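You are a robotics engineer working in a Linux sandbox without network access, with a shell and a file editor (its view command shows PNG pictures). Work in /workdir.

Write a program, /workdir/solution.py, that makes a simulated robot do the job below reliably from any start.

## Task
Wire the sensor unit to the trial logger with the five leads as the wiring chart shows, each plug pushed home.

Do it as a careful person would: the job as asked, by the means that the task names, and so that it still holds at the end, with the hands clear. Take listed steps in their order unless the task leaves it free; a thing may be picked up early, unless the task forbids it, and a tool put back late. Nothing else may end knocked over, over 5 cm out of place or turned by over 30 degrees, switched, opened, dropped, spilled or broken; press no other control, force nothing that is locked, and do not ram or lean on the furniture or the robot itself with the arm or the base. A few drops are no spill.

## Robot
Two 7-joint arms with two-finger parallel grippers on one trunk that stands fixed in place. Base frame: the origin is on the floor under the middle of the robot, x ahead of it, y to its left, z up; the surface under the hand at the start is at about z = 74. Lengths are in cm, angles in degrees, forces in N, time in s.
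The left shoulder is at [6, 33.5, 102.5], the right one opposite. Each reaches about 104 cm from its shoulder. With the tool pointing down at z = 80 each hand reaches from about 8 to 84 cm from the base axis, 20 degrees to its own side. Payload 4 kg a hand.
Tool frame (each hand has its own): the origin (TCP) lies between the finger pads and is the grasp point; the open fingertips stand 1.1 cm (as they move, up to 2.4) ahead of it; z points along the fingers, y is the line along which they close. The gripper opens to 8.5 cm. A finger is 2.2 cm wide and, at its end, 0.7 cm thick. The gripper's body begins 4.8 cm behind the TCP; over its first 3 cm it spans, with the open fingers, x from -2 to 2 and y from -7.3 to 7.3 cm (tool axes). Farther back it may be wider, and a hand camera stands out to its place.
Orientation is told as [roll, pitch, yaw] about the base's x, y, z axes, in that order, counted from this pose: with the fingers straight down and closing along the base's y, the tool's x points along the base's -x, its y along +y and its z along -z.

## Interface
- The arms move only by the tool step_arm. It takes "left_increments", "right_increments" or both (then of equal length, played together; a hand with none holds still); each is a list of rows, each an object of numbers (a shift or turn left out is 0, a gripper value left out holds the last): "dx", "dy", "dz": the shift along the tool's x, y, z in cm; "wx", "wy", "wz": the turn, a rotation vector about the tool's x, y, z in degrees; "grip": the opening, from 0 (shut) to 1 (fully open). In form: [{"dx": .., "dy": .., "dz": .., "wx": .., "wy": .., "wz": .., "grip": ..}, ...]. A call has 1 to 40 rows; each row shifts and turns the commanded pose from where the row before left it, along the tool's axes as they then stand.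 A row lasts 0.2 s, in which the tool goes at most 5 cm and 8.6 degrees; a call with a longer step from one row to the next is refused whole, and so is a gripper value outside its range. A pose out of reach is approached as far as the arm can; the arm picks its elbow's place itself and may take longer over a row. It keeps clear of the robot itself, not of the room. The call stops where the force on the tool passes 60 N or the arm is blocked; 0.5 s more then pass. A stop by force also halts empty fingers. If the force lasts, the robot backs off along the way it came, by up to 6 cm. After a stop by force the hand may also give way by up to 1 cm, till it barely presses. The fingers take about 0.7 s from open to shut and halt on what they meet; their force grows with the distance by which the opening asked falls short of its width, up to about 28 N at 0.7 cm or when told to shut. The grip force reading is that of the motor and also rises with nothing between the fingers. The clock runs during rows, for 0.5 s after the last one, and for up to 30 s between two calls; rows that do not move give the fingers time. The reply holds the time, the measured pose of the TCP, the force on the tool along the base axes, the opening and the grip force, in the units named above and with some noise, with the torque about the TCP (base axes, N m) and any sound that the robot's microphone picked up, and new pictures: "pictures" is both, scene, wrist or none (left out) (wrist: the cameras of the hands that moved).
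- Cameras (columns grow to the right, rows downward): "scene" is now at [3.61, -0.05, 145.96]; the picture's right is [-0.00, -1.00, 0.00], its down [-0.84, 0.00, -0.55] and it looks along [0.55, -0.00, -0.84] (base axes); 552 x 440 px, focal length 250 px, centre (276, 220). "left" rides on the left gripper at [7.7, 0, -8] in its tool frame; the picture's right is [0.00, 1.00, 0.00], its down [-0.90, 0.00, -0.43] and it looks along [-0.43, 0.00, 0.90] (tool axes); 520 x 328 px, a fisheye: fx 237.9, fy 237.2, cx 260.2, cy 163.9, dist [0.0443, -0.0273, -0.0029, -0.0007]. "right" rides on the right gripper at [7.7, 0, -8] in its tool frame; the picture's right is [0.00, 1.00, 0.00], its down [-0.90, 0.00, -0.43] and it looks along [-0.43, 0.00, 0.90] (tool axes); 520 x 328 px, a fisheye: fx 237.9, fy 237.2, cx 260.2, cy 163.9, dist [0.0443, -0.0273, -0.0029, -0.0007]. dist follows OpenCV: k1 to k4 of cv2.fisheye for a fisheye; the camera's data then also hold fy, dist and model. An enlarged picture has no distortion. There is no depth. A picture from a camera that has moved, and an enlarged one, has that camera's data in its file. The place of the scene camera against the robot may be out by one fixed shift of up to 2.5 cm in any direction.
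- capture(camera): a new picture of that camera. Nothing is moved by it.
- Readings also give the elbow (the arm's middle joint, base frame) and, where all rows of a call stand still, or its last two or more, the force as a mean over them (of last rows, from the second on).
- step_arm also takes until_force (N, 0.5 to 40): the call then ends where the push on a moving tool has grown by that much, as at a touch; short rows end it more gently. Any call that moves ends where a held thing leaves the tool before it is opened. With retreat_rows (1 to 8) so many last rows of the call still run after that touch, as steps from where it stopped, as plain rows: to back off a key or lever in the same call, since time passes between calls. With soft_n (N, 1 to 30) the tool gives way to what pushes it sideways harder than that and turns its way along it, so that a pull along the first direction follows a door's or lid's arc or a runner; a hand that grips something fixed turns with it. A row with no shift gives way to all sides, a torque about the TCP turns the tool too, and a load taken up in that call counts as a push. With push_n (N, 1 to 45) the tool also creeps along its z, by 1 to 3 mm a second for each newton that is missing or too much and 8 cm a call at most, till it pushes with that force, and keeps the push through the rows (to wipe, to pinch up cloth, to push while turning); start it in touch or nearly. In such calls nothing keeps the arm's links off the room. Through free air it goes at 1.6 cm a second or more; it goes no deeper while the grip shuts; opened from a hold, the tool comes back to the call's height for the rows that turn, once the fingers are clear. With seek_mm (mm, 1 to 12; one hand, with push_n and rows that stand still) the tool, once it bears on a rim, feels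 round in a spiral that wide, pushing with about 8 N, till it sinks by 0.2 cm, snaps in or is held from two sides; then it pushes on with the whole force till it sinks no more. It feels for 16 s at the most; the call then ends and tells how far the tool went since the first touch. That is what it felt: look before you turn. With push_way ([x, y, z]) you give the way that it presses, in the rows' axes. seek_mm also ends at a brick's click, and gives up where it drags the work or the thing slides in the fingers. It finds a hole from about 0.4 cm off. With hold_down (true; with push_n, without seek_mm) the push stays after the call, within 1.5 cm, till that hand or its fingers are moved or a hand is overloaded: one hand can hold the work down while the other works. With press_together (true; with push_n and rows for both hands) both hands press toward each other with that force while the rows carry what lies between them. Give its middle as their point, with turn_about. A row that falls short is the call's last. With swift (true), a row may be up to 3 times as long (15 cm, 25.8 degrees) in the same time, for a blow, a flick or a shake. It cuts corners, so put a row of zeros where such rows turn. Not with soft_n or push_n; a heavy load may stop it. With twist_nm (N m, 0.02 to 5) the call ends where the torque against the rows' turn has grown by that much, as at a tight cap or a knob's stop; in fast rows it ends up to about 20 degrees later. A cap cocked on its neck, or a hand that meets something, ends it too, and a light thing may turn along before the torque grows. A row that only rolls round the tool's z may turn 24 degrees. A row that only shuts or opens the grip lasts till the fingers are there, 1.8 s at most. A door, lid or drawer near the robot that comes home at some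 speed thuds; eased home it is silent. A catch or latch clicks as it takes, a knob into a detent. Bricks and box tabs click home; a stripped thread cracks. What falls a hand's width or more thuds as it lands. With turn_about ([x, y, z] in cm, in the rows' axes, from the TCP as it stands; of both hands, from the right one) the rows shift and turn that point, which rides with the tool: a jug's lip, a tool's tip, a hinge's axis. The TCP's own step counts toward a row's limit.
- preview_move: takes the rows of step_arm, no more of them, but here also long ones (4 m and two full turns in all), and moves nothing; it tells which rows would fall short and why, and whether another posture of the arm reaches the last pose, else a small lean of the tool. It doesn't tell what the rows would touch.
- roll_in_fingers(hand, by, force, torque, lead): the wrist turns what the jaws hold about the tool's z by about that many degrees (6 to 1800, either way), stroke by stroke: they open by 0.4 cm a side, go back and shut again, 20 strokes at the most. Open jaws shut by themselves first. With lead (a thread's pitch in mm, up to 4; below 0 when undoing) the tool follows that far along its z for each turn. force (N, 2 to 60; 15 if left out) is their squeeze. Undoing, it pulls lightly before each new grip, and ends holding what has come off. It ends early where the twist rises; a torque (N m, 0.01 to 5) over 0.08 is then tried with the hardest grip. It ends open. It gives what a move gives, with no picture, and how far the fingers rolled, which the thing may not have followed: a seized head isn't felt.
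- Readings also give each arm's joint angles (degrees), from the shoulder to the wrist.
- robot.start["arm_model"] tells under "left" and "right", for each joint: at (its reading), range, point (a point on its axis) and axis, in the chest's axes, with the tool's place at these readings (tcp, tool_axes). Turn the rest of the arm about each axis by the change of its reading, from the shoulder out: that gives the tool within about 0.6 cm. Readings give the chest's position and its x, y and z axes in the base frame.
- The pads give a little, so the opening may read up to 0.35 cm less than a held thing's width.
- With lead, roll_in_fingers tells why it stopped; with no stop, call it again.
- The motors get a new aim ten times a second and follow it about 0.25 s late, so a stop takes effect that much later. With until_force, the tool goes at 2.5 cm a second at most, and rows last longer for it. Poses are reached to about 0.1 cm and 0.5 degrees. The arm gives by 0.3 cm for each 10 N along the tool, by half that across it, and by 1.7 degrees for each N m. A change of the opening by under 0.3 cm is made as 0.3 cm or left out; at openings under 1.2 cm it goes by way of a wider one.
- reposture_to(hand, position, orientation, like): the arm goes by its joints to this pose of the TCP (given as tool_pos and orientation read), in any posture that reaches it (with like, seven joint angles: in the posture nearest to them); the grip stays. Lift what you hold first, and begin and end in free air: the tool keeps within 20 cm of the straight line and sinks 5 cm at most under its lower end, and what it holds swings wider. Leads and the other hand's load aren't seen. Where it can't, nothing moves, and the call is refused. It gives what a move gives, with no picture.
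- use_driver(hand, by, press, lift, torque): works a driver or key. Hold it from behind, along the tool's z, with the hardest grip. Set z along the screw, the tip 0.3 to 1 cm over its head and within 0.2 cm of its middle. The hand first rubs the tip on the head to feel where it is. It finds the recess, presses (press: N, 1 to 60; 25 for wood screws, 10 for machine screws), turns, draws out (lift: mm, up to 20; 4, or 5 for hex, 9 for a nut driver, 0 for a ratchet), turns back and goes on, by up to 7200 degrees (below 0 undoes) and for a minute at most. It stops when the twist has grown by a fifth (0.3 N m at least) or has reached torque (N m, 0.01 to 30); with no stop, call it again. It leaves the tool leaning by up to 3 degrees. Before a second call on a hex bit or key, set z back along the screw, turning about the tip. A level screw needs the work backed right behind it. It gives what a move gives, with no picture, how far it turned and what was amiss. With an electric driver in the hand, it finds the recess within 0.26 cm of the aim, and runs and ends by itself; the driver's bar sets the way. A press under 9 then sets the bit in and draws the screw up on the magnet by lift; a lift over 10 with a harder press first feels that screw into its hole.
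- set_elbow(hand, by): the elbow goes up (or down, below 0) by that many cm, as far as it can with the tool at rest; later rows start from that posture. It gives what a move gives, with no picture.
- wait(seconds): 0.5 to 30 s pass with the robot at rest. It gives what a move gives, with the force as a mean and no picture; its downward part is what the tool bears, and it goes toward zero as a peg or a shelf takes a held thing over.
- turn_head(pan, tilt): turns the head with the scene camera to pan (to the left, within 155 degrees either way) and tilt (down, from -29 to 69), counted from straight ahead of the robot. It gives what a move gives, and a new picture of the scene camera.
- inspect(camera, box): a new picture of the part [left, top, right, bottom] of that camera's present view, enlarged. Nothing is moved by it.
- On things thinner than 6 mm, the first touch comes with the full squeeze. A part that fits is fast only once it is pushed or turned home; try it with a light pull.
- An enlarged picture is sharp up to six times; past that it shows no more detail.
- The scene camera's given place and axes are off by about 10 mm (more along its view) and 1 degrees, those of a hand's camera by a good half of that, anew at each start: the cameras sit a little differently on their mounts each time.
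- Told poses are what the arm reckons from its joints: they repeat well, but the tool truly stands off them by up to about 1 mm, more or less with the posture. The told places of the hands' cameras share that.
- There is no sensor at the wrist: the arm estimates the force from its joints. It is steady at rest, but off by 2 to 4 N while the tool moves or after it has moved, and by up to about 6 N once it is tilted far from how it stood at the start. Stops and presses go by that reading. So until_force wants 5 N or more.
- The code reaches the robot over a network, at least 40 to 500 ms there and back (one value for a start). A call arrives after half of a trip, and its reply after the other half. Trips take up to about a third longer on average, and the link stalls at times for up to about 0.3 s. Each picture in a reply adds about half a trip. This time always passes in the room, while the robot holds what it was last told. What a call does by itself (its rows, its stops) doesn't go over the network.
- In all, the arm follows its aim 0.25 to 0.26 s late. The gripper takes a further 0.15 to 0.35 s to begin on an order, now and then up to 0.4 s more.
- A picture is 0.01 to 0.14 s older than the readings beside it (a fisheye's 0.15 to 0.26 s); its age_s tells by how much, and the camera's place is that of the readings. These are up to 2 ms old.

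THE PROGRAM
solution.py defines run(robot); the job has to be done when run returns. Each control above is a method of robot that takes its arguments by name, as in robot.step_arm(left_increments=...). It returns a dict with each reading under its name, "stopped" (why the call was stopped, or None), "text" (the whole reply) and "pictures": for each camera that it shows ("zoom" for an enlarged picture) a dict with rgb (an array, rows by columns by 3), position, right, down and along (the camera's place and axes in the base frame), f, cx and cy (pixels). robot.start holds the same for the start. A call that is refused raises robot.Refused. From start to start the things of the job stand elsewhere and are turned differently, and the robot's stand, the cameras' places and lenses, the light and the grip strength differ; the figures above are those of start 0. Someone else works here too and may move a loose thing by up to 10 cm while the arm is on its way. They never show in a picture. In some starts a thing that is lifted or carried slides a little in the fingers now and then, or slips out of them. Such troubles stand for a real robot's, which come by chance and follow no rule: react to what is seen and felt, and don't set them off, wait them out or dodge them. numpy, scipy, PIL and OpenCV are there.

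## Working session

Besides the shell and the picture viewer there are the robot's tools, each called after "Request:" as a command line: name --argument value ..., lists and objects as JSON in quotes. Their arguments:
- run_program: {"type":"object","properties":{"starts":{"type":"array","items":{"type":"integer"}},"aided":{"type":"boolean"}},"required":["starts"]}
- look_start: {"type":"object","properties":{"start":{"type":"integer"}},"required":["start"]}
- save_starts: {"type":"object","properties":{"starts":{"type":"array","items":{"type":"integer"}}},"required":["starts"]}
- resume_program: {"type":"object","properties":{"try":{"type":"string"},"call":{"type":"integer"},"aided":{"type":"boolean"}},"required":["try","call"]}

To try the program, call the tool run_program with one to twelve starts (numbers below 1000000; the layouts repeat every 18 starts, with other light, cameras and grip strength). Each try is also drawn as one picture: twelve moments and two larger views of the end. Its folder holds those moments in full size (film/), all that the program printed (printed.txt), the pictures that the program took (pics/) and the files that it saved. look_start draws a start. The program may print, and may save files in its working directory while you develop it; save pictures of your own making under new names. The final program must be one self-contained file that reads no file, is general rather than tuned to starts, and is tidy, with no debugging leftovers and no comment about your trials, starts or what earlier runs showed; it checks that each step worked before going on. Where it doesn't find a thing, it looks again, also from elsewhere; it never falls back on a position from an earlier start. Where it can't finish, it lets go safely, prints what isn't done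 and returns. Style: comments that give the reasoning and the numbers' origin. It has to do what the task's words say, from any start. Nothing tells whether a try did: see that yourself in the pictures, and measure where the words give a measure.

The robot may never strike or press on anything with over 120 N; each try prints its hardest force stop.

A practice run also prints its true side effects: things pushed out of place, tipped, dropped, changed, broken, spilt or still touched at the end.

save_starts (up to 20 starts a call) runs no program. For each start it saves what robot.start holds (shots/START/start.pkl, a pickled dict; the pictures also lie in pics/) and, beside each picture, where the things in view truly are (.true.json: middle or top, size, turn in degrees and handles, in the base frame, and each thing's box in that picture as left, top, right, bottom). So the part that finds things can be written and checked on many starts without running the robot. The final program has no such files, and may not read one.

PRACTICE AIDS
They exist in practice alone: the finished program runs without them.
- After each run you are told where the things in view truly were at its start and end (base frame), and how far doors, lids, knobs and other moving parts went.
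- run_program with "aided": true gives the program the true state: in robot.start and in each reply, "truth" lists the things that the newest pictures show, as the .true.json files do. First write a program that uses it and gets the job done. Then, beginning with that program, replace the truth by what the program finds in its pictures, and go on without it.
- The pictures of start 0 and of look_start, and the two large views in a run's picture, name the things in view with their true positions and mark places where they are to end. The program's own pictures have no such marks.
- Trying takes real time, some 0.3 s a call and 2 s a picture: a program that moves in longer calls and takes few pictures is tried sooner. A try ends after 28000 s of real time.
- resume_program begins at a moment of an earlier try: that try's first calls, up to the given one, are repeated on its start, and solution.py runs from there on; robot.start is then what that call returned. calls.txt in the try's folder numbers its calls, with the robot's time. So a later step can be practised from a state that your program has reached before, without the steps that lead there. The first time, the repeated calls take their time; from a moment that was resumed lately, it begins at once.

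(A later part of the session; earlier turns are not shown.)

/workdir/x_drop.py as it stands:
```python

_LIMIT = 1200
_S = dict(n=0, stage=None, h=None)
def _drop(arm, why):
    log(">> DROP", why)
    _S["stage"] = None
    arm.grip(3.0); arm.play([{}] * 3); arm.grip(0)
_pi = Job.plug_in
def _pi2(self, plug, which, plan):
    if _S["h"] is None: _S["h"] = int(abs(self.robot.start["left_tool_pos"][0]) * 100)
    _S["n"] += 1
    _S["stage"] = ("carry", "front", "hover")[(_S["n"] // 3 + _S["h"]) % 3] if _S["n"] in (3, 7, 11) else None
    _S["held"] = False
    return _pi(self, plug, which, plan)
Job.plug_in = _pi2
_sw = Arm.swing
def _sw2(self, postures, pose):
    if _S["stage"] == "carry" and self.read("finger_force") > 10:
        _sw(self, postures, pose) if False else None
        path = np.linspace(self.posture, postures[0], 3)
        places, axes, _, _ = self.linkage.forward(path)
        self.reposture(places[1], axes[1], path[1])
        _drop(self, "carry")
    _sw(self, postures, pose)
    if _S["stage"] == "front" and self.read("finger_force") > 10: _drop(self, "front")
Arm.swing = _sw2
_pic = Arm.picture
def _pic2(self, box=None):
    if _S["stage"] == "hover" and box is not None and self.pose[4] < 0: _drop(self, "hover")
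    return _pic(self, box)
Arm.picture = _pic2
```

```bash
cd /workdir && ls && wc -l src/*.py hooks.py x_drop.py && cat build.sh && cat src/p9_job.py
```

```text
after.py
build.sh
dev.py
e1.py
e2.py
e3.py
e4.py
e5.py
exp_base.py
feas.py
holdstat.py
hooks.py
iktest.py
keep
kin.py
last.py
lib0.py
log.txt
mkhold.py
mkres.py
mont.py
pic.py
pics
probes.py
replay.py
res_.py
runs
s.sh
seq.py
shots
show.sh
slides.py
solution.py
src
src_old1
src_old2
st1.py
st2.py
start0
summ.py
t_b.py
t_c2.py
t_c3.py
t_cal.py
t_chart.py
t_col.py
t_free.py
t_hold.py
t_plan.py
t_plan2.py
t_plan3.py
t_plug.py
t_post.py
t_post2.py
t_r.py
t_ring.py
t_tab.py
t_track.py
v
x_drop.py
   222 src/p1_base.py
   146 src/p2_box.py
   126 src/p3_plug.py
    84 src/p4_chart.py
   246 src/p5_arm.py
   111 src/p6_table.py
   331 src/p7_bench.py
   304 src/p8_hands.py
   270 src/p9_job.py
    83 hooks.py
    31 x_drop.py
  1954 total
#!/bin/bash
cd /workdir
cat src/p*.py > solution.py
[ "$1" = final ] || cat hooks.py "$@" >> solution.py
python3 -c "import ast;ast.parse(open('/workdir/solution.py').read())" && wc -l solution.py


# ---------------------------------------------------------------------------
# The order of work
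# ---------------------------------------------------------------------------
class Job(Hands):
    def __init__(self, robot):
        super().__init__(robot)
        self.attempts = Counter()                  # by (what, colour, ...)
        self.field = None                          # the places at which plugs may be laid

    # --- Finding room for a plug ---------------------------------------------------------------
    def mark_field(self):
        """The leads lie on the table, so it reaches at least as far as they do."""
        plugs = np.array([plug.middle for colour in COLOURS for plug in self.table.plugs(colour)[:2]] + [self.middle])
        (near, right, _), (_, left, _) = plugs.min(0), plugs.max(0)
        self.field = corners_of(np.arange(near + 3, self.middle[0] - BOX_HALF_WIDTH, 1.5),
                                np.arange(right - 3, left + 3, 1.5), [self.height + BARREL_RADIUS])

    def has_room(self, plug, spare):
        held = leaning_hold(plug.colour, 50.0)
        return self.fits(pose_holding(held, plug), opening_for(held) + 2 * spare)

    def is_crowded(self, plug):
        return self.table.crowding(plug) > 0.08    # cm^2, which is 0.2 cm of a cord

    def hindrance(self, plug, socket):
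        """A cost for how a lead's second plug will fare while the first goes to that socket. The cord
        turns it away from the socket and drags it nearer, perhaps against a box."""
        away = (plug.middle - socket) * [1, 1, 0]
        drag = max(0, np.linalg.norm(away) - SLACK_REACH)
        left = Plug(plug.colour, plug.middle - drag * unit(away), unit(away) + (0.3 if drag else 1) * plug.axis)
        snags = self.gap(np.linspace(plug.middle, left.at(-3), 6)).min() < 2.5
        return drag / 2 + 40 * (not self.has_room(left, 1)) + 100 * snags

    def clear_places(self, colour, anchor, nearest, farthest, cost_of):
        """The best places for a plug, well apart, that leave room for the fingers. The cord comes
        from `anchor`; it is stiff, so it has to stay nearly in line or it would turn the plug back."""
        room, places, kept = self.table.room(colour), [], []
        for middle, bend in itertools.product(self.field, (-24, -12, 0, 12, 24)):
            if nearest < level_distance(middle, anchor) < farthest:
                place = Plug(colour, middle, heading(azimuth_of(middle - anchor) + bend))
                short = np.maximum(0, [3.5, 3.5, 1.5] - self.table.along(room, place.at([-2, 0, 3.5])))
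                if short[:2].max() < 1.3 and self.gap(place.at([-2, TIP])).min() > 4:
                    places.append((0.3 * abs(bend) + 6 * short.sum() + cost_of(place), place))
        for cost, place in sorted(places, key=first):
            if cost < np.inf and len(kept) < 14 and all(level_distance(place.at(3), other.at(3)) > 3 for other in kept):
                kept.append(place)
        return kept

    def lane_ends(self, colour):
        """Places for a plug at both ends of the three emptiest lanes across the table."""
        room, ys = self.table.room(colour), self.middle[1] + np.linspace(-26, 26, 27)
        lanes = [corners_of([x], ys, self.field[0, 2:]) for x in np.unique(self.field[:, 0])]
        lanes.sort(key=lambda lane: -np.minimum(self.table.along(room, lane), 4).mean() - min(self.gap(lane).min(), 12))
        return [Plug(colour, lane[end], lane[end] - lane[-1 - end]) for lane in lanes[:3] for end in (0, -1)]

    def try_shift(self, plug, places, under=None):
        """Moves a plug to the first of the places to which a hand can bring it."""
        for place in places:
            plan = self.plan_shift(plug, place)
            if plan:
                self.shift(plug, place, plan, under)
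                return True
        return False

    # --- Things to do with a lead; each returns whether it was possible -------------------------
    def tether(self, lead, which):
        """Where the cord of the plug for that box comes from."""
        other = lead.plugs.get(1 - which)
        return other.middle if other else self.socket(lead.colour, 1 - which) + 5 * UP

    def try_plugging(self, lead, which, plan):
        self.plug_in(lead.plugs[which], which, plan)
        return True

    def try_laying_anew(self, lead, which):
        """Moves a plug to a near place from which it can well be plugged in."""
        plug, anchor, socket = lead.plugs[which], self.tether(lead, which), self.socket(lead.colour, 1 - which)
        both = len(lead.plugs) == 2
        # A cord on the table is not shortened, as it would buckle toward the boxes.
        reach = ((min(level_distance(plug.middle, anchor), LEAD_LENGTH - 2) - 1, LEAD_LENGTH + 3) if both
                 else (SLACK_REACH - 12, SLACK_REACH + 1))
        # A plug that has sprung back shows that its cord comes round something, such as other
        # plugs. Every second attempt therefore swings it about the sockets that it points from.
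        pivot = anchor
        if not both and self.attempts["try_laying_anew", lead.colour, which] % 2 == 0:
            sockets = [box.socket(index) for box in self.boxes for index in range(5)]
            pivot = min(plug.at(-np.arange(10, SLACK_REACH)), key=lambda point: min(level_distance(point, s) for s in sockets))
            reach = level_distance(plug.middle, pivot) + np.array([-5, 2])

        def cost_of(place):
            distance = level_distance(place.middle, plug.middle)
            if not 3 < distance < 30 or not self.has_room(place, 2):
                return np.inf
            # The arms take best what points sideways.
            return (distance + 0.1 * abs(abs(azimuth_of(place.axis)) - 90)
                    + (self.hindrance(place, socket) / 2 if both else 0.5 * max(0, 28 - level_distance(place.middle, anchor))))

        ways = {}
        plans = ((self.plan_plugging(place, which, anchor, ways, (50.0, 60.0)), place)
                 for place in self.clear_places(lead.colour, pivot, *reach, cost_of))
        return self.try_shift(plug, (place for rank, (plan, place) in enumerate(plans)
                                     if plan and plan.cost < HANDY - 35 + 6 * rank))

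    def try_freeing(self, lead, which):
        """Swings a cord out from under a box by one of its plugs, and draws it straight."""
        plug, anchor = lead.plugs[which], self.tether(lead, which)

        def cost_of(place):
            clearance = self.boxes[lead.under].distance(np.linspace(anchor, place.middle, 25)).min()
            return level_distance(place.middle, plug.middle) + 10 * max(0, 2.5 - clearance)

        return self.try_shift(plug, self.clear_places(lead.colour, anchor, LEAD_LENGTH - 2, LEAD_LENGTH + 5, cost_of), lead.under)

    def try_searching(self, _):
        self.look_closer()
        return True

    def try_laying_out(self, lead, which):
        """Starts afresh with a lead whose other plug has got where it cannot be seen or taken."""
        colour, plug = lead.colour, lead.plugs.get(which)
        if plug:
            plan = self.plan_shift(plug, plug)
            if not plan:
                return False
            _, arm, held, route = plan
            resort = self.take(arm, route, held, plug)
        else:
            arm, held, resort = self.unplug(colour, which)
        self.lay_out(arm, held, self.lane_ends(colour), resort)
        self.attempts = Counter({key: count for key, count in self.attempts.items()
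                                 if key[1] != colour or key[0] == "try_laying_out"})
        return True

    # --- What comes next -----------------------------------------------------------------------
    def sight_lead(self, colour):
        """A cord under a box is freed while the boxes are still bare, and a begun lead is finished.
        Then those on top go first, so that none is dragged along, and of these the one nearest the
        robot, which makes room for laying the others anew."""
        free = [which for which in (0, 1) if (colour, which) not in self.plugged]
        leftward = self.boxes[0].middle - self.boxes[1].middle
        plugs = sorted(self.loose_plugs(colour)[:len(free)], key=lambda plug: -plug.middle @ leftward)
        lateness, under = 0 if len(free) == 1 else 600, None
        if len(plugs) == 2:
            cord = self.table.trace(*plugs)
            # The feet stand a little way in from the walls. A cord that was behind one may still hug
            # it unseen, so it has to show clear of the box. One that was free cannot get behind one.
            if self.pinned.get(colour, True):
                under = self.table.box_over(cord, 0.8 if colour in self.pinned else -0.8)
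                self.pinned[colour] = under is not None
            lateness = 100 + 200 * self.table.is_covered(colour, cord) - self.gap(cord).mean() if under is None else -200
        attempts = sum(count for (_, other, *_), count in self.attempts.items() if other == colour)
        return Lead(lateness + 80 * max(0, attempts - 9), colour, dict(zip(free, plugs)), under)

    def options(self, lead):
        """What might be done with a lead, as (cost, action, its arguments after the lead). Each earlier
        attempt at an action adds 30 to its cost."""
        colour, plugs = lead.colour, lead.plugs
        begun = [which for which in (0, 1) if (colour, which) in self.plugged]
        if lead.under is not None:
            return [(-self.boxes[lead.under].local(plug.middle)[1], self.try_freeing, (which,)) for which, plug in plugs.items()]
        # Starting afresh is the last resort, unless a plug is missing or things keep going wrong.
        missing = len(plugs) + len(begun) < 2
        cost = 10 if missing else 180 - 70 * self.attempts["setback", colour]
        options = [(cost, self.try_laying_out, (which,)) for which in begun or plugs]
        if missing:
            return options + [(0, self.try_searching, ())]
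        for which, plug in plugs.items():
            other = plugs.get(1 - which)
            awkward = self.is_crowded(plug) or not self.has_room(plug, 0)
            hindrance = self.hindrance(plug, self.socket(colour, 1 - which)) if other else 0
            options.append((38 - 8 * awkward - hindrance / 20, self.try_laying_anew, (which,)))
            plan = self.plan_plugging(plug, which, self.tether(lead, which), {})
            if plan:
                cost = (plan.cost / 20 + 70 * (plan.cost > HANDY) + 120 * self.is_crowded(plug)
                        + (self.hindrance(other, self.socket(colour, which)) if other else 0))
                options.append((cost, self.try_plugging, (which, plan)))
        return options

    def advance(self, lead):
        """Does the best thing that is possible with a lead and has not failed five times."""
        options = []
        for cost, action, arguments in self.options(lead):
            key = action.__name__, lead.colour, *arguments[:1]
            if self.attempts[key] < 5:
                options.append((cost + 30 * self.attempts[key], key, action, arguments))
        self.glimpsed = []                         # whatever is done now may move them
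        for _, key, action, arguments in sorted(options, key=first):
            self.attempts[key] += 1
            try:
                if action(lead, *arguments):
                    return True
            except Trouble:
                self.attempts["setback", lead.colour] += 1
                raise
            self.attempts[key] -= 1
        return False

    def recheck(self):
        """Later work may have tugged at a plug. The head measures them all to about 0.2 cm, and a hand
        goes to see one that is in doubt. Returns whether there was such a one."""
        for which, box in enumerate(self.boxes):
            picture = self.head.enlarge(box.corners(2))
            for colour in [colour for colour, k in self.plugged if k == which]:
                rise = measure_rise(picture, colour, self.socket(colour, which))
                allowed = 1 if self.plugged[colour, which] else 3
                doubtful = rise is None or abs(rise) > 0.22 or not self.plugged[colour, which]
                if doubtful and self.attempts["revisit", which, colour] < allowed:
                    self.attempts["revisit", which, colour] += 1
                    self.revisit(colour, which)
                    return True
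        return False

    def step(self):
        """Does one thing; returns False when nothing is left that can be done."""
        leads = [self.sight_lead(colour) for colour in COLOURS if not {(colour, 0), (colour, 1)} <= set(self.plugged)]
        return any(self.advance(lead) for lead in sorted(leads, key=first)) or self.recheck()

    def withdraw(self):
        """Lets go, and takes both arms out of the head's view; the one nearer the robot goes first."""
        for arm in sorted(self.arms, key=lambda arm: arm.pose[0]):
            if arm.read("finger_force") > 2:
                arm.grip(arm.read("width") + 1.2)
            if not arm.is_at(arm.rest_pose):
                self.rest(arm)

    def attempt(self, action, *arguments):
        """The action's result, or None if it went wrong. Either way the hands end up clear."""
        try:
            return action(*arguments)
        except (Trouble, self.robot.Refused) as trouble:
            print(f"Setback: {trouble}.")
            return None
        finally:
            self.withdraw()

    def work(self):
        for arm in self.arms:                      # out to the side at the height at which they start
            arm.move(np.r_[arm.rest_pose[0] - 6, arm.side * 45, arm.pose[2:]])
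        self.withdraw()
        # The head's picture spans 83 degrees: from the top of the chart to the table's near edge.
        for pan, tilt in ((0, 52), (0, 52), (8, 47), (-8, 56)):
            if self.chart is None:
                self.attempt(self.survey, pan, tilt)
        if self.chart is None:
            return
        self.mark_field()
        most = 0
        while self.attempt(self.step) is not False:
            if len(self.plugged) > most:           # the cords now lie otherwise, so what failed may work
                most = len(self.plugged)
                self.attempts.clear()
            self.look()

    def report(self):
        if self.chart is None:
            print("Not done: the boxes and the wiring chart could not be made out, so no lead is in.")
            return
        for colour, (which, name) in itertools.product(COLOURS, enumerate(("sensor unit", "trial logger"))):
            if not self.plugged.get((colour, which)):
                print(f"Not done: the {colour} lead is not {'home in' if (colour, which) in self.plugged else 'in'} the {name}.")


def run(robot):
    job = Job(robot)
    try:
        job.work()
    finally:
        job.report()
```

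```bash
cd /workdir && cat src/p8_hands.py
```

```text
# ---------------------------------------------------------------------------
# What the hands do
# ---------------------------------------------------------------------------
class Hands(Bench):
    # --- Taking a plug -------------------------------------------------------------------------
    def sight_plug(self, arm, plug):
        """The plug's exact pose, from the hand over it."""
        picture = arm.picture()
        table = self.table_from([picture], Plan(plug.middle, 0, (9, 9), 0.08))
        near = [found for found in table.plugs(plug.colour, 0.6)
                if level_distance(found.middle, plug.middle) < 2.5 and found.axis @ plug.axis > 0.9]
        if not near:
            raise Trouble(f"the {plug.colour} plug is no longer there")
        across = np.cross(UP, near[0].axis)
        plug, seen = fit_plug([picture], near[0], [0.25 * near[0].axis, 0.2 * across, 0.04 * UP], [4 * UP, across])
        if seen < 0.5:
            raise Trouble(f"the {plug.colour} plug does not lie flat")
        return Plug(plug.colour, plug.middle, plug.axis * [1, 1, 0])

    def take(self, arm, route, held, plug):
        """Closes the fingers on a plug, and returns the pose in which they did."""
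        high, over, _ = way_down(pose_holding(held, plug))
        arm.swing(route, high)
        arm.go(over, opening=5.5)
        grasp = pose_holding(held, self.sight_plug(arm, plug))
        arm.grip(opening_for(held))
        arm.go(shifted(grasp, 5 * UP))
        arm.move(grasp, stride=1.0, until_force=12)
        if arm.pose[2] > grasp[2] + 0.45:
            raise Trouble("the fingers came down on something")
        arm.grip(0)
        self.check_grip(arm, held)
        return grasp

    @staticmethod
    def check_grip(arm, held):
        """A cord that is caught along with the barrel shows, too: it adds 0.36 cm."""
        if abs(arm.read("width") - width_of(held)) > 0.22:
            raise Trouble(f"the {held.colour} plug is not in the fingers")

    def measure_hold(self, arm, held, picture, doubt):
        """The held plug in the tool frame. The pads let it turn and slide only in their own plane.
        The camera lies in that plane, where a turn hardly shows but for the tip: so a turn counts
        only if it fits clearly better than none and is larger than `doubt` degrees."""
        self.check_grip(arm, held)
        plug, pad = arm.in_room(held), arm.axes[:, 1]
        up = np.cross(pad, plug.axis)
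        (slid, seen_slid), (turned, seen_turned) = (
            fit_plug([picture], plug, [along * plug.axis, lift * up, 0.15 * pad], [tilt * pad, 1.5 * up], PIVOT)
            for along, lift, tilt in ((0.35, 0.01, 1.0), (0.6, 0.15, 10.0)))
        if max(seen_slid, seen_turned) < 0.6:
            raise Trouble(f"the {held.colour} plug sits askew in the fingers")
        has_turned = doubt < 0 or seen_turned > seen_slid + 0.06 and (abs(turned.axis @ up) > np.radians(doubt) or seen_slid < 0.7)
        return arm.in_tool(turned if has_turned else slid)

    @staticmethod
    def lay_down(arm, route, grasp):
        arm.swing(route, way_down(grasp)[0])
        arm.move(shifted(grasp, 0.3 * UP), stride=1.0, until_force=12)

    # --- Plugging in ---------------------------------------------------------------------------
    def ways_in(self, arm, held, which):
        """Postures in front of the plug's socket, as (cost, posture, settings for way_in). The hand
        comes square to the row, between its neighbours; it may turn further where none are in."""
        index = self.chart[held.colour][which]
        hemmed = any(abs(self.chart[colour][k] - index) == 1 for colour, k in self.plugged if k == which)
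        found = []
        for skew, (back, lean) in itertools.product((0, -10, 10) if hemmed else (0, -20, 20), ((9, 0), (7, 20))):
            settings = self.boxes[which].yaw - 90 + skew, back, lean
            postures, cost = arm.linkage.postures(way_in(held, self.socket(held.colour, which), *settings))
            found += [(c + abs(skew) * (0.5 + hemmed) + lean / 5, posture, settings) for c, posture in zip(cost, postures)]
        return found

    def plan_plugging(self, plug, which, tether, ways, leans=tuple(LEANS)):
        """The best way to bring a plug to its socket, or None. `ways` keeps the ways in between calls."""
        pairs = []
        for arm, lean in itertools.product(self.arms, leans):
            held = leaning_hold(plug.colour, lean)
            grasp = pose_holding(held, plug)
            if self.fits(grasp, opening_for(held)):
                for pick, pick_cost in zip(*arm.linkage.postures(way_down(grasp))):
                    if (arm, lean) not in ways:
                        ways[arm, lean] = self.ways_in(arm, held, which)
                    for put_cost, put, settings in ways[arm, lean]:
                        strain = LEANS[lean] + pick_cost + put_cost
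                        pairs.append((strain + travel_cost(arm.posture, pick) + 2 * travel_cost(pick, put),
                                      strain, arm, held, pick, put, settings))
        plans = []
        for _, strain, arm, held, pick, put, settings in sorted(pairs, key=first)[:12]:
            (fetch_cost, fetch), (carry_cost, carry) = self.route(arm, arm.posture, pick), self.route(arm, pick, put, tether)
            if fetch and carry:
                plans.append(Plugging(strain + fetch_cost + 2 * carry_cost, arm, held, fetch, carry, settings))
                if len(plans) == 3:
                    break
        return min(plans, key=first, default=None)

    def enter_socket(self, arm, held, which, turn):
        """From in front of the socket until the pin stands in it. Returns its depth."""
        self.check_grip(arm, held)
        picture = self.sight_box(arm, which)
        # The hole takes the tip from 0.2 cm off. The picture is better than that except along its
        # view, so a miss is felt out that way. Each miss may turn the plug, so it is measured anew.
        for misses, ahead in enumerate((0, 0, 0.3, -0.3, 0, 0.6, -0.6)):
            arm.go(upright_pose(held, self.socket(held.colour, which) + 1.4 * UP, turn))
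            close = arm.picture(CLOSE_UP)
            held = self.measure_hold(arm, held, close, doubt=-1 if misses else 10)
            self.refine_box(which, [picture, close], arm.mount)
            aim = self.socket(held.colour, which) + ahead * heading(turn)
            arm.go(upright_pose(held, aim + 0.6 * UP, turn))
            # The pin goes in freely for 1 cm and then meets the socket's spring.
            arm.move(upright_pose(held, aim - 1.7 * UP, turn), stride=0.3, until_force=8)
            depth = aim[2] - arm.in_room(held).at(TIP)[2]
            if depth > 0.7:
                return depth
            arm.move(shifted(arm.pose, 1.2 * UP))
        raise Trouble(f"the {held.colour} plug did not find its socket")

    @staticmethod
    def push(arm, distance, turn):
        """Straight down past the spring, which takes about 30 N, and lets go. At that force the
        arm gives by 2 cm and the fingers would run forward by 0.5 cm. Returns whether the plug
        was heard to snap home."""
        arm.move(shifted(arm.pose, -(distance + 2.0) * UP + 0.5 * heading(turn)), stride=1.5)
        snapped = "snap" in arm.reply["text"]
        for _ in range(3):
            force = arm.read("contact_force")[2]
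            if force > 8:
                arm.move(shifted(arm.pose, (force - 4) / 13 * (UP - 0.2 * heading(turn))))
        arm.grip(RELEASE_OPENING)
        arm.move(drawn_back(arm.pose, 5), stride=1.5)
        return snapped

    @staticmethod
    def rake(arm, socket, turn, start, end):
        """Draws the fingertips over the box on both sides of a plug, from `start` to `end` cm in
        front of it. That pulls out a cord which is pinched under the barrel."""
        begin, finish = (corner_pose(socket + ahead * heading(turn), turn, arm.pose[4]) for ahead in (start, end))
        arm.go(shifted(begin, 4 * UP), stride=1.5)
        arm.move(begin, stride=0.5, until_force=8)
        arm.move(finish, stride=0.5, until_force=14)
        arm.move(shifted(arm.pose, 4 * UP), stride=1.0)

    def see_home(self, arm, colour, which, turn, snapped):
        """With the hand just drawn back from a plug: measures it, and presses it again until it is
        home. For that the fingers shut round the sleeve and bear on the barrel's shoulder, where
        they cannot slip. A plug that stands proud by a cord's thickness has one under it."""
        socket, rakes = self.socket(colour, which), itertools.cycle(((1.2, -1.5), (-0.5, 2.2)))
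        for presses_left in range(5, -1, -1):
            picture = arm.picture(CLOSE_UP)
            if is_free(picture, socket):
                del self.plugged[colour, which]
                raise Trouble(f"the {colour} plug is not in its socket")
            rise = measure_rise(picture, colour, socket)           # good to 0.1 cm
            self.plugged[colour, which] = snapped if rise is None else rise < (0.25 if snapped else 0.12)
            if self.plugged[colour, which] or not presses_left:
                return
            if rise is not None and rise < 0.7:
                self.rake(arm, socket, turn, *next(rakes))
            rise = 1.0 if rise is None else rise
            arm.go(corner_pose(socket + (BARREL_LENGTH + rise + 0.3) * UP, turn, arm.pose[4]), stride=1.5)
            arm.grip(0.5)
            snapped = self.push(arm, rise + 1.3, turn)

    def leave_socket(self, arm, held, which, settings):
        arm.move(shifted(arm.pose, 2 * UP), way_in(held, self.socket(held.colour, which), *settings)[0])

    def plug_in(self, plug, which, plan):
        _, arm, held, fetch, carry, settings = plan
        grasp = self.take(arm, fetch, held, plug)
        way_back = []
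        try:
            arm.go(shifted(grasp, 4 * UP), stride=2.0)
            held = self.measure_hold(arm, held, arm.picture(CLOSE_UP), doubt=0)
            arm.go(way_down(grasp)[0])
            way_back = carry[:-1] + fetch[-1:]
            arm.swing(carry, way_in(held, self.socket(plug.colour, which), *settings)[0])
            depth = self.enter_socket(arm, held, which, settings[0])
        except Trouble:
            if way_back and self.gap(arm.pose[:3]) < 3:
                self.leave_socket(arm, held, which, settings)
            if arm.read("width") > 0.2:
                self.lay_down(arm, way_back, grasp)
            raise
        self.plugged[plug.colour, which] = False
        try:
            self.see_home(arm, plug.colour, which, settings[0], self.push(arm, PIN_LENGTH - depth, settings[0]))
        finally:
            self.leave_socket(arm, held, which, settings)

    def reach_socket(self, colour, which):
        """Brings an empty hand before a socket; returns the arm, a hold and the settings for way_in."""
        plans = []
        for arm, lean in itertools.product(self.arms, LEANS):
            held = leaning_hold(colour, lean)
            for cost, posture, settings in sorted(self.ways_in(arm, held, which), key=first)[:3]:
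                travel, route = self.route(arm, arm.posture, posture)
                plans.append((cost + LEANS[lean] + travel, arm, held, route, settings))
        _, arm, held, route, settings = min(plans, key=first, default=[None] * 5)
        if not route:
            raise Trouble(f"no arm reaches the {colour} plug's socket")
        arm.grip(RELEASE_OPENING)
        arm.swing(route, way_in(held, self.socket(colour, which), *settings)[0])
        self.sight_box(arm, which)
        return arm, held, settings

    def revisit(self, colour, which):
        arm, held, settings = self.reach_socket(colour, which)
        try:
            arm.go(drawn_back(upright_pose(held, self.socket(colour, which) - PIN_LENGTH * UP, settings[0]), 5))
            self.see_home(arm, colour, which, settings[0], False)
        finally:
            self.leave_socket(arm, held, which, settings)

    def unplug(self, colour, which):
        """Draws a plug out again. Returns the arm, the hold and a pose that sets the plug on the table."""
        arm, held, settings = self.reach_socket(colour, which)
        socket, turn = self.socket(colour, which), settings[0]
        seated = upright_pose(held, socket - PIN_LENGTH * UP, turn)
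        try:
            arm.go(drawn_back(seated, 5), seated, stride=1.5)
            arm.grip(0)
            self.check_grip(arm, held)
            # The spring holds about as hard as the box's end is heavy, so the pull has to be quick.
            arm.move(shifted(seated, (PIN_LENGTH + 1.5) * UP), stride=4.9)
            if arm.read("contact_force")[2] < -7:
                arm.move(seated, stride=0.5)
                raise Trouble(f"the {colour} plug does not come out")
            del self.plugged[colour, which]
        except Trouble:
            arm.grip(RELEASE_OPENING)
            raise
        finally:
            self.leave_socket(arm, held, which, settings)
        return arm, held, np.r_[upright_pose(held, socket + 16 * heading(turn) - BOX_HEIGHT * UP, turn)[:3], arm.pose[3:]]

    # --- Shifting things on the table ----------------------------------------------------------
    def plan_shift(self, plug, goal):
        """The best way to move a plug to `goal` as (cost, arm, hold, route), or None."""
        for holds in shifting_holds(plug.colour):
            plans = []
            for held in holds:
                grasp = pose_holding(held, plug)
                way = way_down(grasp) + way_across(grasp, pose_holding(held, goal))
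                if all(self.fits(pose, opening_for(held), 0.05)
                       for a, b in itertools.pairwise(way) for pose in between(a, b, 2, 15)):
                    for arm in self.arms:
                        cost, route = self.route_to(arm, way + [shifted(way[-1], 11 * UP)])
                        if route:
                            plans.append((cost, arm, held, route))
            if plans:
                return min(plans, key=first)
        return None

    def tip_box(self, arm, which):
        """The box is wider than a hand opens. A fingertip on its rear edge tips it like a book on a
        shelf: 25 N or so, down and backward, raise the front feet. Returns the shift that undoes it."""
        box = self.boxes[which]
        spot = box.point(-5 * arm.side, BOX_HALF_WIDTH - 0.9)
        touches = [corner_pose(spot, box.yaw - 90, lean) for lean in (-30, -45, -15)]
        _, route, touch = min(((*self.route_to(arm, [shifted(t, 9 * UP), t]), t) for t in touches), key=first)
        if not route:
            raise Trouble(f"the {arm.hand} hand does not reach the box")
        arm.grip(0)
        arm.swing(route, shifted(touch, 9 * UP))
        arm.go(shifted(touch, 0.5 * UP))
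        arm.move(shifted(touch, -0.4 * UP), stride=0.3)
        way = heading(box.yaw + 90, 22 - 90)       # the fingertip would slip at 30 degrees
        for pressed in np.arange(0.4, 5, 0.4):
            arm.move(shifted(arm.pose, 0.4 * way), stride=0.2)
            _, back, up = box.local(arm.pose[:3]) - box.local(touch[:3])
            if up < -0.6 or arm.read("contact_force")[2] > 45:
                break
            if back > 1.3:                         # the box then leans by about 10 degrees
                return -pressed * way
        raise Trouble("the box did not tip")

    def shift(self, plug, goal, plan, under=None):
        """Moves a plug, while the other hand tips the box `under` off its cord if need be. It stops
        at 8 N: a cord that has caught on a box would turn it at about that pull."""
        _, arm, held, route = plan
        helper = self.other(arm)
        grasp = self.take(arm, route, held, plug)
        easing = None if under is None else self.tip_box(helper, under)
        arm.move(*way_across(grasp, pose_holding(held, goal)), stride=1.5, until_force=8)
        arm.move(np.r_[arm.pose[:2], grasp[2] + 0.1, arm.pose[3:]], stride=1.0, until_force=8)
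        if easing is not None:
            helper.move(shifted(helper.pose, easing), stride=0.3)

    def lay_out(self, arm, held, places, resort):
        """Lifts a lead by the plug in the fingers till it hangs free, and lays it straight so that
        this plug comes to one of the places. If the lead is caught, the hand goes to `resort`."""
        high = np.r_[self.middle[0] - 12, (arm.pose[1] + self.middle[1]) / 2, self.height + LEAD_LENGTH + 4, arm.pose[3:]]
        caught = arm.move(shifted(arm.pose, 10 * UP), high, until_force=8)
        ways = [way_out(held, place) for place in places]
        _, route, way = min(((*self.route_to(arm, way), way) for way in ways), key=first)
        if caught or not route:
            arm.move(shifted(resort, 10 * UP), until_force=8)
            arm.move(np.r_[arm.pose[:2], resort[2:]], until_force=8)
            raise Trouble(f"the {held.colour} lead could not be laid out anew")
        arm.swing(route, way[0])
        self.check_grip(arm, held)
        arm.move(*way[1:], until_force=8)
```

```bash
cd /workdir && cat src/p7_bench.py
```

```text
# ---------------------------------------------------------------------------
# Grips
# ---------------------------------------------------------------------------
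# For plugging in, a lying plug is taken with the hand leaning along it. Turned upright, it then
# hangs clear of the gripper's body, is pushed largely along the fingers and is in full view of
# the hand's camera. Other leans than the first serve where the wrist or the elbow is at its end.
LEANS = {50.0: 0, 60.0: 8, 40.0: 15}               # degrees: cost
GRIP_DEPTH = 0.55         # of the fingers' lower corner under the plug's axis: 0.15 cm over the table
GRIP_MARGIN = 1.0         # of the fingers from the barrel's front, as it slips about 0.5 cm when pushed
PIVOT = -0.8              # from the barrel's middle to where the pads touch it in that hold
RELEASE_OPENING = 2.2     # clears both the barrel and the plugs in the next sockets
CLOSE_UP = [160, 104, 360, 304]                    # the part of a hand picture round the held plug
# Turn (to the arm's own side), lean and distance of the views from which a box is measured.
VIEWS = (90, 35, 25), (40, 30, 19), (110, 50, 19), (150, -5, 22), (185, -25, 18), (70, 15, 26), (120, 10, 19), (20, 10, 24)
HANDY = 160               # plans that cost more strain the joints, so the plug is rather laid anew
LEAD_LENGTH = CORD_LENGTH + 2 * SLEEVE_LENGTH + BARREL_LENGTH      # between the barrels' middles
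SLACK_REACH = 33.0        # from a socket, over the table: what is left of a cord that arches down from it


def leaning_hold(colour, lean):
    """The plug in the tool frame, as it is meant to be held for plugging in."""
    axis = heading(0, lean)
    ahead = GRIP_MARGIN + 2 * FINGER_HALF_WIDTH * axis[0] - BARREL_LENGTH / 2
    return Plug(colour, [-FINGER_HALF_WIDTH, 0, FINGER_END] + GRIP_DEPTH * np.cross([0, 1, 0], axis) + ahead * axis, axis)


def shifting_holds(colour):
    """For shifting a plug it is held from straight above, with the fingertips over any cords: by
    the barrel's sides or, where a wall leaves no room for that, by its ends above pin and sleeve."""
    return ([Plug(colour, [0, 0, FINGER_END - 0.3], [sense, 0, 0]) for sense in (1, -1)],
            [Plug(colour, [-0.6, 0, FINGER_END + 0.1], [0, sense, 0]) for sense in (1, -1)])


def width_of(held):
    return BARREL_LENGTH if abs(held.axis[1]) > 0.7 else 2 * BARREL_RADIUS


def opening_for(held):
    """Before the grip: a little room on both sides, and least where the fingers stand by a wall."""
    return width_of(held) + (0.8 if abs(held.axis[0]) == 1 else 1.4)


def pose_holding(held, plug):
    """The pose in which the held plug lies level where `plug` does."""
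    return pose_with(held.middle, plug.middle, azimuth_of(plug.axis) + azimuth_of(held.axis), elevation_of(held.axis))


def upright_pose(held, tip, turn):
    """The pose in which the held plug points straight down with its tip at that place."""
    return pose_with(held.at(TIP), tip, turn, np.degrees(np.arctan2(held.axis[2], held.axis[0])) - 90)


def corner_pose(place, turn, lean):
    """The pose that brings the fingertips' corner on the camera's side to that place."""
    return pose_with([FINGER_HALF_WIDTH, 0, FINGER_END], place, turn, lean)


def drawn_back(pose, distance):
    return shifted(pose, -distance * tool_axes(*pose[3:])[:, 2])


def way_down(grasp):
    """From high over a plug, by a pose from which the camera sees it ahead of the fingers."""
    return [shifted(grasp, 13 * UP), shifted(grasp, 7 * UP - 0.06 * grasp[4] * heading(grasp[3])), grasp]


def way_across(grasp, drop):
    """Over other plugs to a new place. The hand turns late, when it is clear of any wall."""
    drop = np.r_[drop[:3], grasp[3] + wrap(drop[3] - grasp[3]), drop[4]]
    return [shifted(pose, 2 * UP) for pose in (grasp, np.r_[(grasp + drop)[:3] / 2, grasp[3:]], drop)]


def way_out(held, place):
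    """From where a hanging lead just touches the table, in an arc that keeps its cord straight."""
    drop = shifted(pose_holding(held, place), 0.2 * UP)
    return [shifted(drop, CORD_LENGTH * (heading(azimuth_of(place.axis), angle) - place.axis)) for angle in (90, 55, 25, 0)]


def way_in(held, socket, turn, back, lean):
    """From in front of a socket to just over it, and on to where the plug is home."""
    front = upright_pose(held, socket + back * heading(turn) + 6 * UP, turn) + [0, 0, lean / 10, 0, lean]
    return [front, upright_pose(held, socket + 0.8 * UP, turn), upright_pose(held, socket - 4 * UP, turn)]


def first(entry):
    return entry[0]


def level_distance(a, b):
    return float(np.linalg.norm((a - b)[:2]))


def travel_cost(start, goal):
    change = np.abs(goal - start)
    return 0.1 * change.max(-1) + 0.03 * change.sum(-1)


# The routes lead to the plug and on to the socket; the settings are those of way_in.
Plugging = namedtuple("Plugging", "cost arm held fetch carry settings")
# `plugs` are the loose ones that are seen, by the index of the box that each is meant for;
# `under` is the index of a box that stands over the cord.
Lead = namedtuple("Lead", "lateness colour plugs under")


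# ---------------------------------------------------------------------------
# The bench and the robot's ways about it
# ---------------------------------------------------------------------------
class Bench:
    def __init__(self, robot):
        self.robot = robot
        self.arms = [Arm(robot, hand) for hand in SIDE]
        self.head = self.chart = self.table = None
        self.boxes = []                            # the sensor unit, then the logger
        self.height = TABLE_GUESS
        self.plugged = {}                          # (colour, box index): whether it is known to be home
        self.glimpsed = []                         # plugs that only a hand's camera has shown
        self.pinned = {}                           # colour: whether a box stood over its cord when last seen

    def socket(self, colour, which):
        return self.boxes[which].socket(self.chart[colour][which])

    def other(self, arm):
        return self.arms[arm is self.arms[0]]

    @property
    def middle(self):
        return (self.boxes[0].middle + self.boxes[1].middle) / 2

    # --- Moving about --------------------------------------------------------------------------
    def gap(self, points):
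        """How far each point keeps from the boxes, their plugs and the chart. The chart stands
        4 cm or more behind the boxes, leans back by over 30 degrees and is under 32 cm high."""
        height = points[..., 2] - self.height
        if not self.boxes:
            return np.maximum(60 - points[..., 0], height - 32)
        right, back, up = np.moveaxis([box.local(points) for box in self.boxes], -1, 0)
        chart = np.max([BOX_HALF_WIDTH + 4 + height / 2 - back.min(0), height - 32, np.abs(right).min(0) - 32], 0)
        rows = np.max([np.abs(right) - 2 * PITCH - 1, np.abs(back) - 1, up - 7], 0)
        return np.min([chart, *rows[list({which for _, which in self.plugged})],
                       *(box.distance(points) for box in self.boxes)], 0)

    def fits(self, pose, opening, margin=0.25):
        return self.gap(pose[:3] + hand_shape(opening) @ tool_axes(*pose[3:]).T).min() > margin

    def route(self, arm, start, goal, tether=None):
        """The cost of the best way between two postures, and the postures that lead along it. It
        goes straight or by one of many random detours, well over the table, clear of the boxes,
        the cords over them, the trunk and the other hand, and within a cord's length of `tether`."""
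        middles = (start + goal) / 2 + np.random.default_rng(0).normal(size=(140, 7)) * np.linspace(0, 50, 140)[:, None]
        middles = middles[np.r_[True, np.isfinite(arm.linkage.strain(middles[1:]))]]
        paths = np.concatenate([np.linspace(start, middles, 7, axis=1), np.linspace(middles, goal, 7, axis=1)[:, 1:]], 1)
        tcp, tool, _, _ = arm.linkage.forward(paths.reshape(-1, 7))
        points = (tcp[:, None] + hand_shape(3.0, False) @ tool.transpose(0, 2, 1)).reshape(len(paths), 13, -1, 3)
        tcp = tcp.reshape(len(paths), 13, 3)
        other = self.other(arm)
        measures = [(points[..., 2].min(2), self.height + 12, 2), (self.gap(points).min(2), 3, 1),
                    (np.hypot(points[..., 0], points[..., 1]).min(2), 25, 2), (arm.side * tcp[..., 1], -25, 3),
                    (distance_to_segment(points, other.pose[:3], other.pose[:3] - 35 * other.axes[:, 2]).min(2), 14, 1)]
        if self.plugged:                           # the cords arch up to 20 cm over the sockets
            ends = self.boxes[0].socket(0), self.boxes[1].socket(4)
            beside = distance_to_segment(points[..., :2], ends[0][:2], ends[1][:2]) - 6
            measures.append((np.maximum(beside, points[..., 2] - ends[0][2] - 20).min(2), 0, 1.5))
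        if tether is not None:
            measures.append((-np.linalg.norm(tcp - tether, axis=2), 3 - CORD_LENGTH, 1))
        # Where an end of the way itself falls short of a bound, the way may do so by a little more.
        good = np.all([values.min(1) > min(bound, values[0, [0, -1]].min() - leeway)
                       for values, bound, leeway in measures], 0)
        cost = (travel_cost(start, middles) + travel_cost(middles, goal) + 3 * (np.arange(len(paths)) > 0)
                + 0.15 * np.linalg.norm(np.diff(tcp, axis=1), axis=2).sum(1))
        best = np.where(good, cost, np.inf).argmin()
        return (cost[best], [middles[best], goal] if best else [goal]) if good.any() else (np.inf, None)

    def route_to(self, arm, way):
        """The cost and the route to the best posture from which rows can go on along a way."""
        postures, cost = arm.linkage.postures(way)
        best = np.inf, None
        for k in np.argsort(cost + travel_cost(arm.posture, postures))[:4]:
            travel, route = self.route(arm, arm.posture, postures[k])
            if cost[k] + travel < best[0]:
                best = cost[k] + travel, route
        return best

    def rest(self, arm):
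        """Up out of the cords' way and to the resting pose, if need be by way of a few rows."""
        for _ in range(5):
            if arm.pose[2] < self.height + 12:
                arm.move(np.r_[arm.pose[:2], self.height + 14, arm.pose[3:]])
            _, route = self.route(arm, arm.posture, REST_JOINTS)
            if route:
                with suppress(Trouble):
                    return arm.swing(route, arm.rest_pose)
            toward = arm.rest_pose - arm.pose
            toward[3] = wrap(toward[3])
            arm.move(arm.pose + np.clip(toward, [-15, -15, -2, -20, -20], [15, 15, 12, 20, 20]))

    # --- Getting to know the bench -------------------------------------------------------------
    def refine_box(self, which, pictures, mount):
        """Sets a box's pose by its rings, and returns which sockets were seen free."""
        sightings = [(picture, 0, index, pixel) for picture in pictures
                     for index, pixel in sight_rings(picture, self.boxes[which])]
        if sightings:
            self.boxes[which], = solve_sightings(sightings, [self.boxes[which]], mount, np.zeros(6), [0.3, 0.3, 0.07, 1])[1]
        return {index for _, _, index, _ in sightings}

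    def find_boxes(self):
        top = self.height + BOX_HEIGHT
        whole = self.head.enlarge(corners_of((40, 90), (-50, 50), (top,)))
        rows = find_rows(whole, Plan([65, 0, top], -90, (55, 30), 0.2))
        close = self.head.enlarge([box.corners(4) for _, box, _ in rows])
        rows = find_rows(close, Plan((rows[0][1].middle + rows[1][1].middle) / 2, -90, (36, 20), 0.15))
        if min(score for score, _, _ in rows) < 0.25 or rows[0][2] == rows[1][2]:
            raise Trouble("the two boxes were not found")
        self.boxes = [box for _, box, red in sorted(rows, key=lambda row: not row[2])]
        for which in (0, 1):
            self.refine_box(which, [close], self.head.mount)
            self.boxes[which].learn_print([close])

    def calibrate_hand(self, arm, which):
        """Looks at a box's rings from several sides. That gives both the box's pose and the true
        place of the hand's camera, which is told to only about 1 cm."""
        sightings = []
        guess = box = self.boxes[which]
        for turn, lean, distance in VIEWS:
            if len(sightings) >= 19:               # four views are enough
                break
            pose = viewing_pose(box.middle, arm.side * turn, lean, distance)
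            _, route = self.route_to(arm, [pose, pose])
            if not route or not self.fits(pose, 4.0, 1.5):
                continue
            arm.swing(route, pose)
            picture = arm.picture()
            # Until the camera's place is known, the box may seem nearer or farther than it is.
            seen, match = max((track_box([picture], box.moved(box.middle + rise * UP, box.yaw), 5, 4.5)
                               for rise in np.arange(-2, 2.1, 0.5)), key=lambda result: result[1])
            new = [(picture, 0, index, pixel) for index, pixel in sight_rings(picture, seen)]
            if match > 0.4 and len(new) >= 3:
                sightings += new
                arm.mount, (box,), miss = solve_sightings(
                    sightings, [guess], np.zeros(6), [0.6, 0.6, 0.9, 0.6, 0.6, 0.6], [3, 3, 0.2, 3])
                if miss > 0.6:
                    raise Trouble("a box moved while it was measured")
        if len(sightings) < 13:
            raise Trouble(f"the {arm.hand} hand saw too little of the sockets")
        self.boxes[which] = box

    def calibrate_head(self):
        """Sets the head camera's place by the measured rings; returns the labels' shapes."""
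        pictures = [self.head.enlarge(box.corners(2)) for box in self.boxes]
        sightings = [(picture, which, index, pixel) for which, picture in enumerate(pictures)
                     for index, pixel in sight_rings(picture, track_box([picture], self.boxes[which], 5, 4.5)[0])]
        if len(sightings) < 7:
            raise Trouble("the head saw too little of the sockets")
        mount, boxes, miss = solve_sightings(sightings, self.boxes, np.zeros(6), [1.5, 1.5, 2, 1, 1, 1], [0.08] * 3 + [0.2])
        if miss > 1 or max(np.linalg.norm(new.middle - old.middle) for new, old in zip(boxes, self.boxes)) > 0.5:
            raise Trouble("a box moved while it was measured")
        self.head.mount = mount
        for picture, box in zip(pictures, self.boxes):
            box.learn_print([picture.remounted(mount)])
        return [read_labels([picture.remounted(mount)], box) for picture, box in zip(pictures, self.boxes)]

    def study_chart(self, labels):
        wide = self.head.enlarge(self.middle + corners_of((5, 30), (-40, 40), (0, 30)))
        swatches = np.array(list(find_swatches(wide, self.table.colour, self.boxes).values()))
        # The words reach 0.8 swatch widths to the sides, and the white row may lie above or below.
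        low, high = swatches.min((0, 1)), swatches.max((0, 1))
        margin = (high - low) * [0.9, 0.4]
        close = self.head.enlarge(wide.position + wide.rays(np.array([low - margin, high + margin])) * 100)
        self.chart = read_chart(close, find_swatches(close, self.table.colour, self.boxes), labels)

    def survey(self, pan, tilt):
        self.head, self.boxes = Head(self.robot, pan, tilt), []
        self.find_boxes()
        for which, arm in enumerate(self.arms):
            arm.grip(FULL_OPENING)
            self.calibrate_hand(arm, which)
            self.rest(arm)
        # A box may stand on a cord, so one height alone does not tell the table's.
        self.height = float(np.median([box.middle[2] - BOX_HEIGHT for box in self.boxes] + [TABLE_GUESS]))
        labels = self.calibrate_head()
        self.look()
        self.study_chart(labels)

    def table_from(self, pictures, plan):
        return Table(pictures, plan, self.boxes, [self.socket(*end) for end in self.plugged])

    def table_plan(self):
        """From 14 cm behind the sockets to past the table's edge, some 40 cm before them."""
        return Plan([self.middle[0] - 15, self.middle[1], self.height + BARREL_RADIUS], -90, (56, 29), 0.125)

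    def look(self):
        """With both arms at rest: the boxes and the table anew, as anything may have been moved."""
        plan = self.table_plan()
        pictures = [self.head.enlarge(plan.middle + corners_of((-27, 29), (y - 18, y + 18), [0])) for y in (0, 34, -34)]
        for which, box in enumerate(self.boxes):
            seen, match = follow_box(pictures, box)
            if match > 0.35 and (level_distance(seen.middle, box.middle) > 0.6 or abs(seen.yaw - box.yaw) > 3):
                self.boxes[which] = seen
                self.pinned = {colour: True for colour in self.pinned if self.pinned[colour]}
        self.table = self.table_from(pictures, plan)

    def look_closer(self):
        """The hands look down from beside the boxes, which shows what these hide from the head."""
        for arm, box in zip(self.arms, self.boxes):
            poses = [viewing_pose(box.point(-14 * arm.side, -6), arm.side * turn, lean, 42)
                     for turn, lean in ((90, 20), (130, 10), (50, 25))]
            _, route, pose = min(((*self.route_to(arm, [pose, pose]), pose) for pose in poses), key=first)
            if route:
                arm.grip(FULL_OPENING)
                arm.swing(route, pose)
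                table = self.table_from([arm.picture()], self.table_plan())
                self.glimpsed += [plug for colour in COLOURS for plug in table.plugs(colour)]
                self.rest(arm)

    def loose_plugs(self, colour):
        plugs = self.table.plugs(colour)
        for plug in self.glimpsed:
            if plug.colour == colour and all(level_distance(plug.middle, other.middle) > 4 for other in plugs):
                plugs.append(plug)
        return plugs

    def sight_box(self, arm, which):
        """Sets a box's pose from the hand before it, and returns the picture."""
        picture = arm.picture()
        seen, match = follow_box([picture], self.boxes[which])
        if match < 0.35:                           # a top full of plugs still matches by 0.5
            raise Trouble("the box is not where it was")
        self.boxes[which] = seen
        self.refine_box(which, [picture], arm.mount)
        return picture
```

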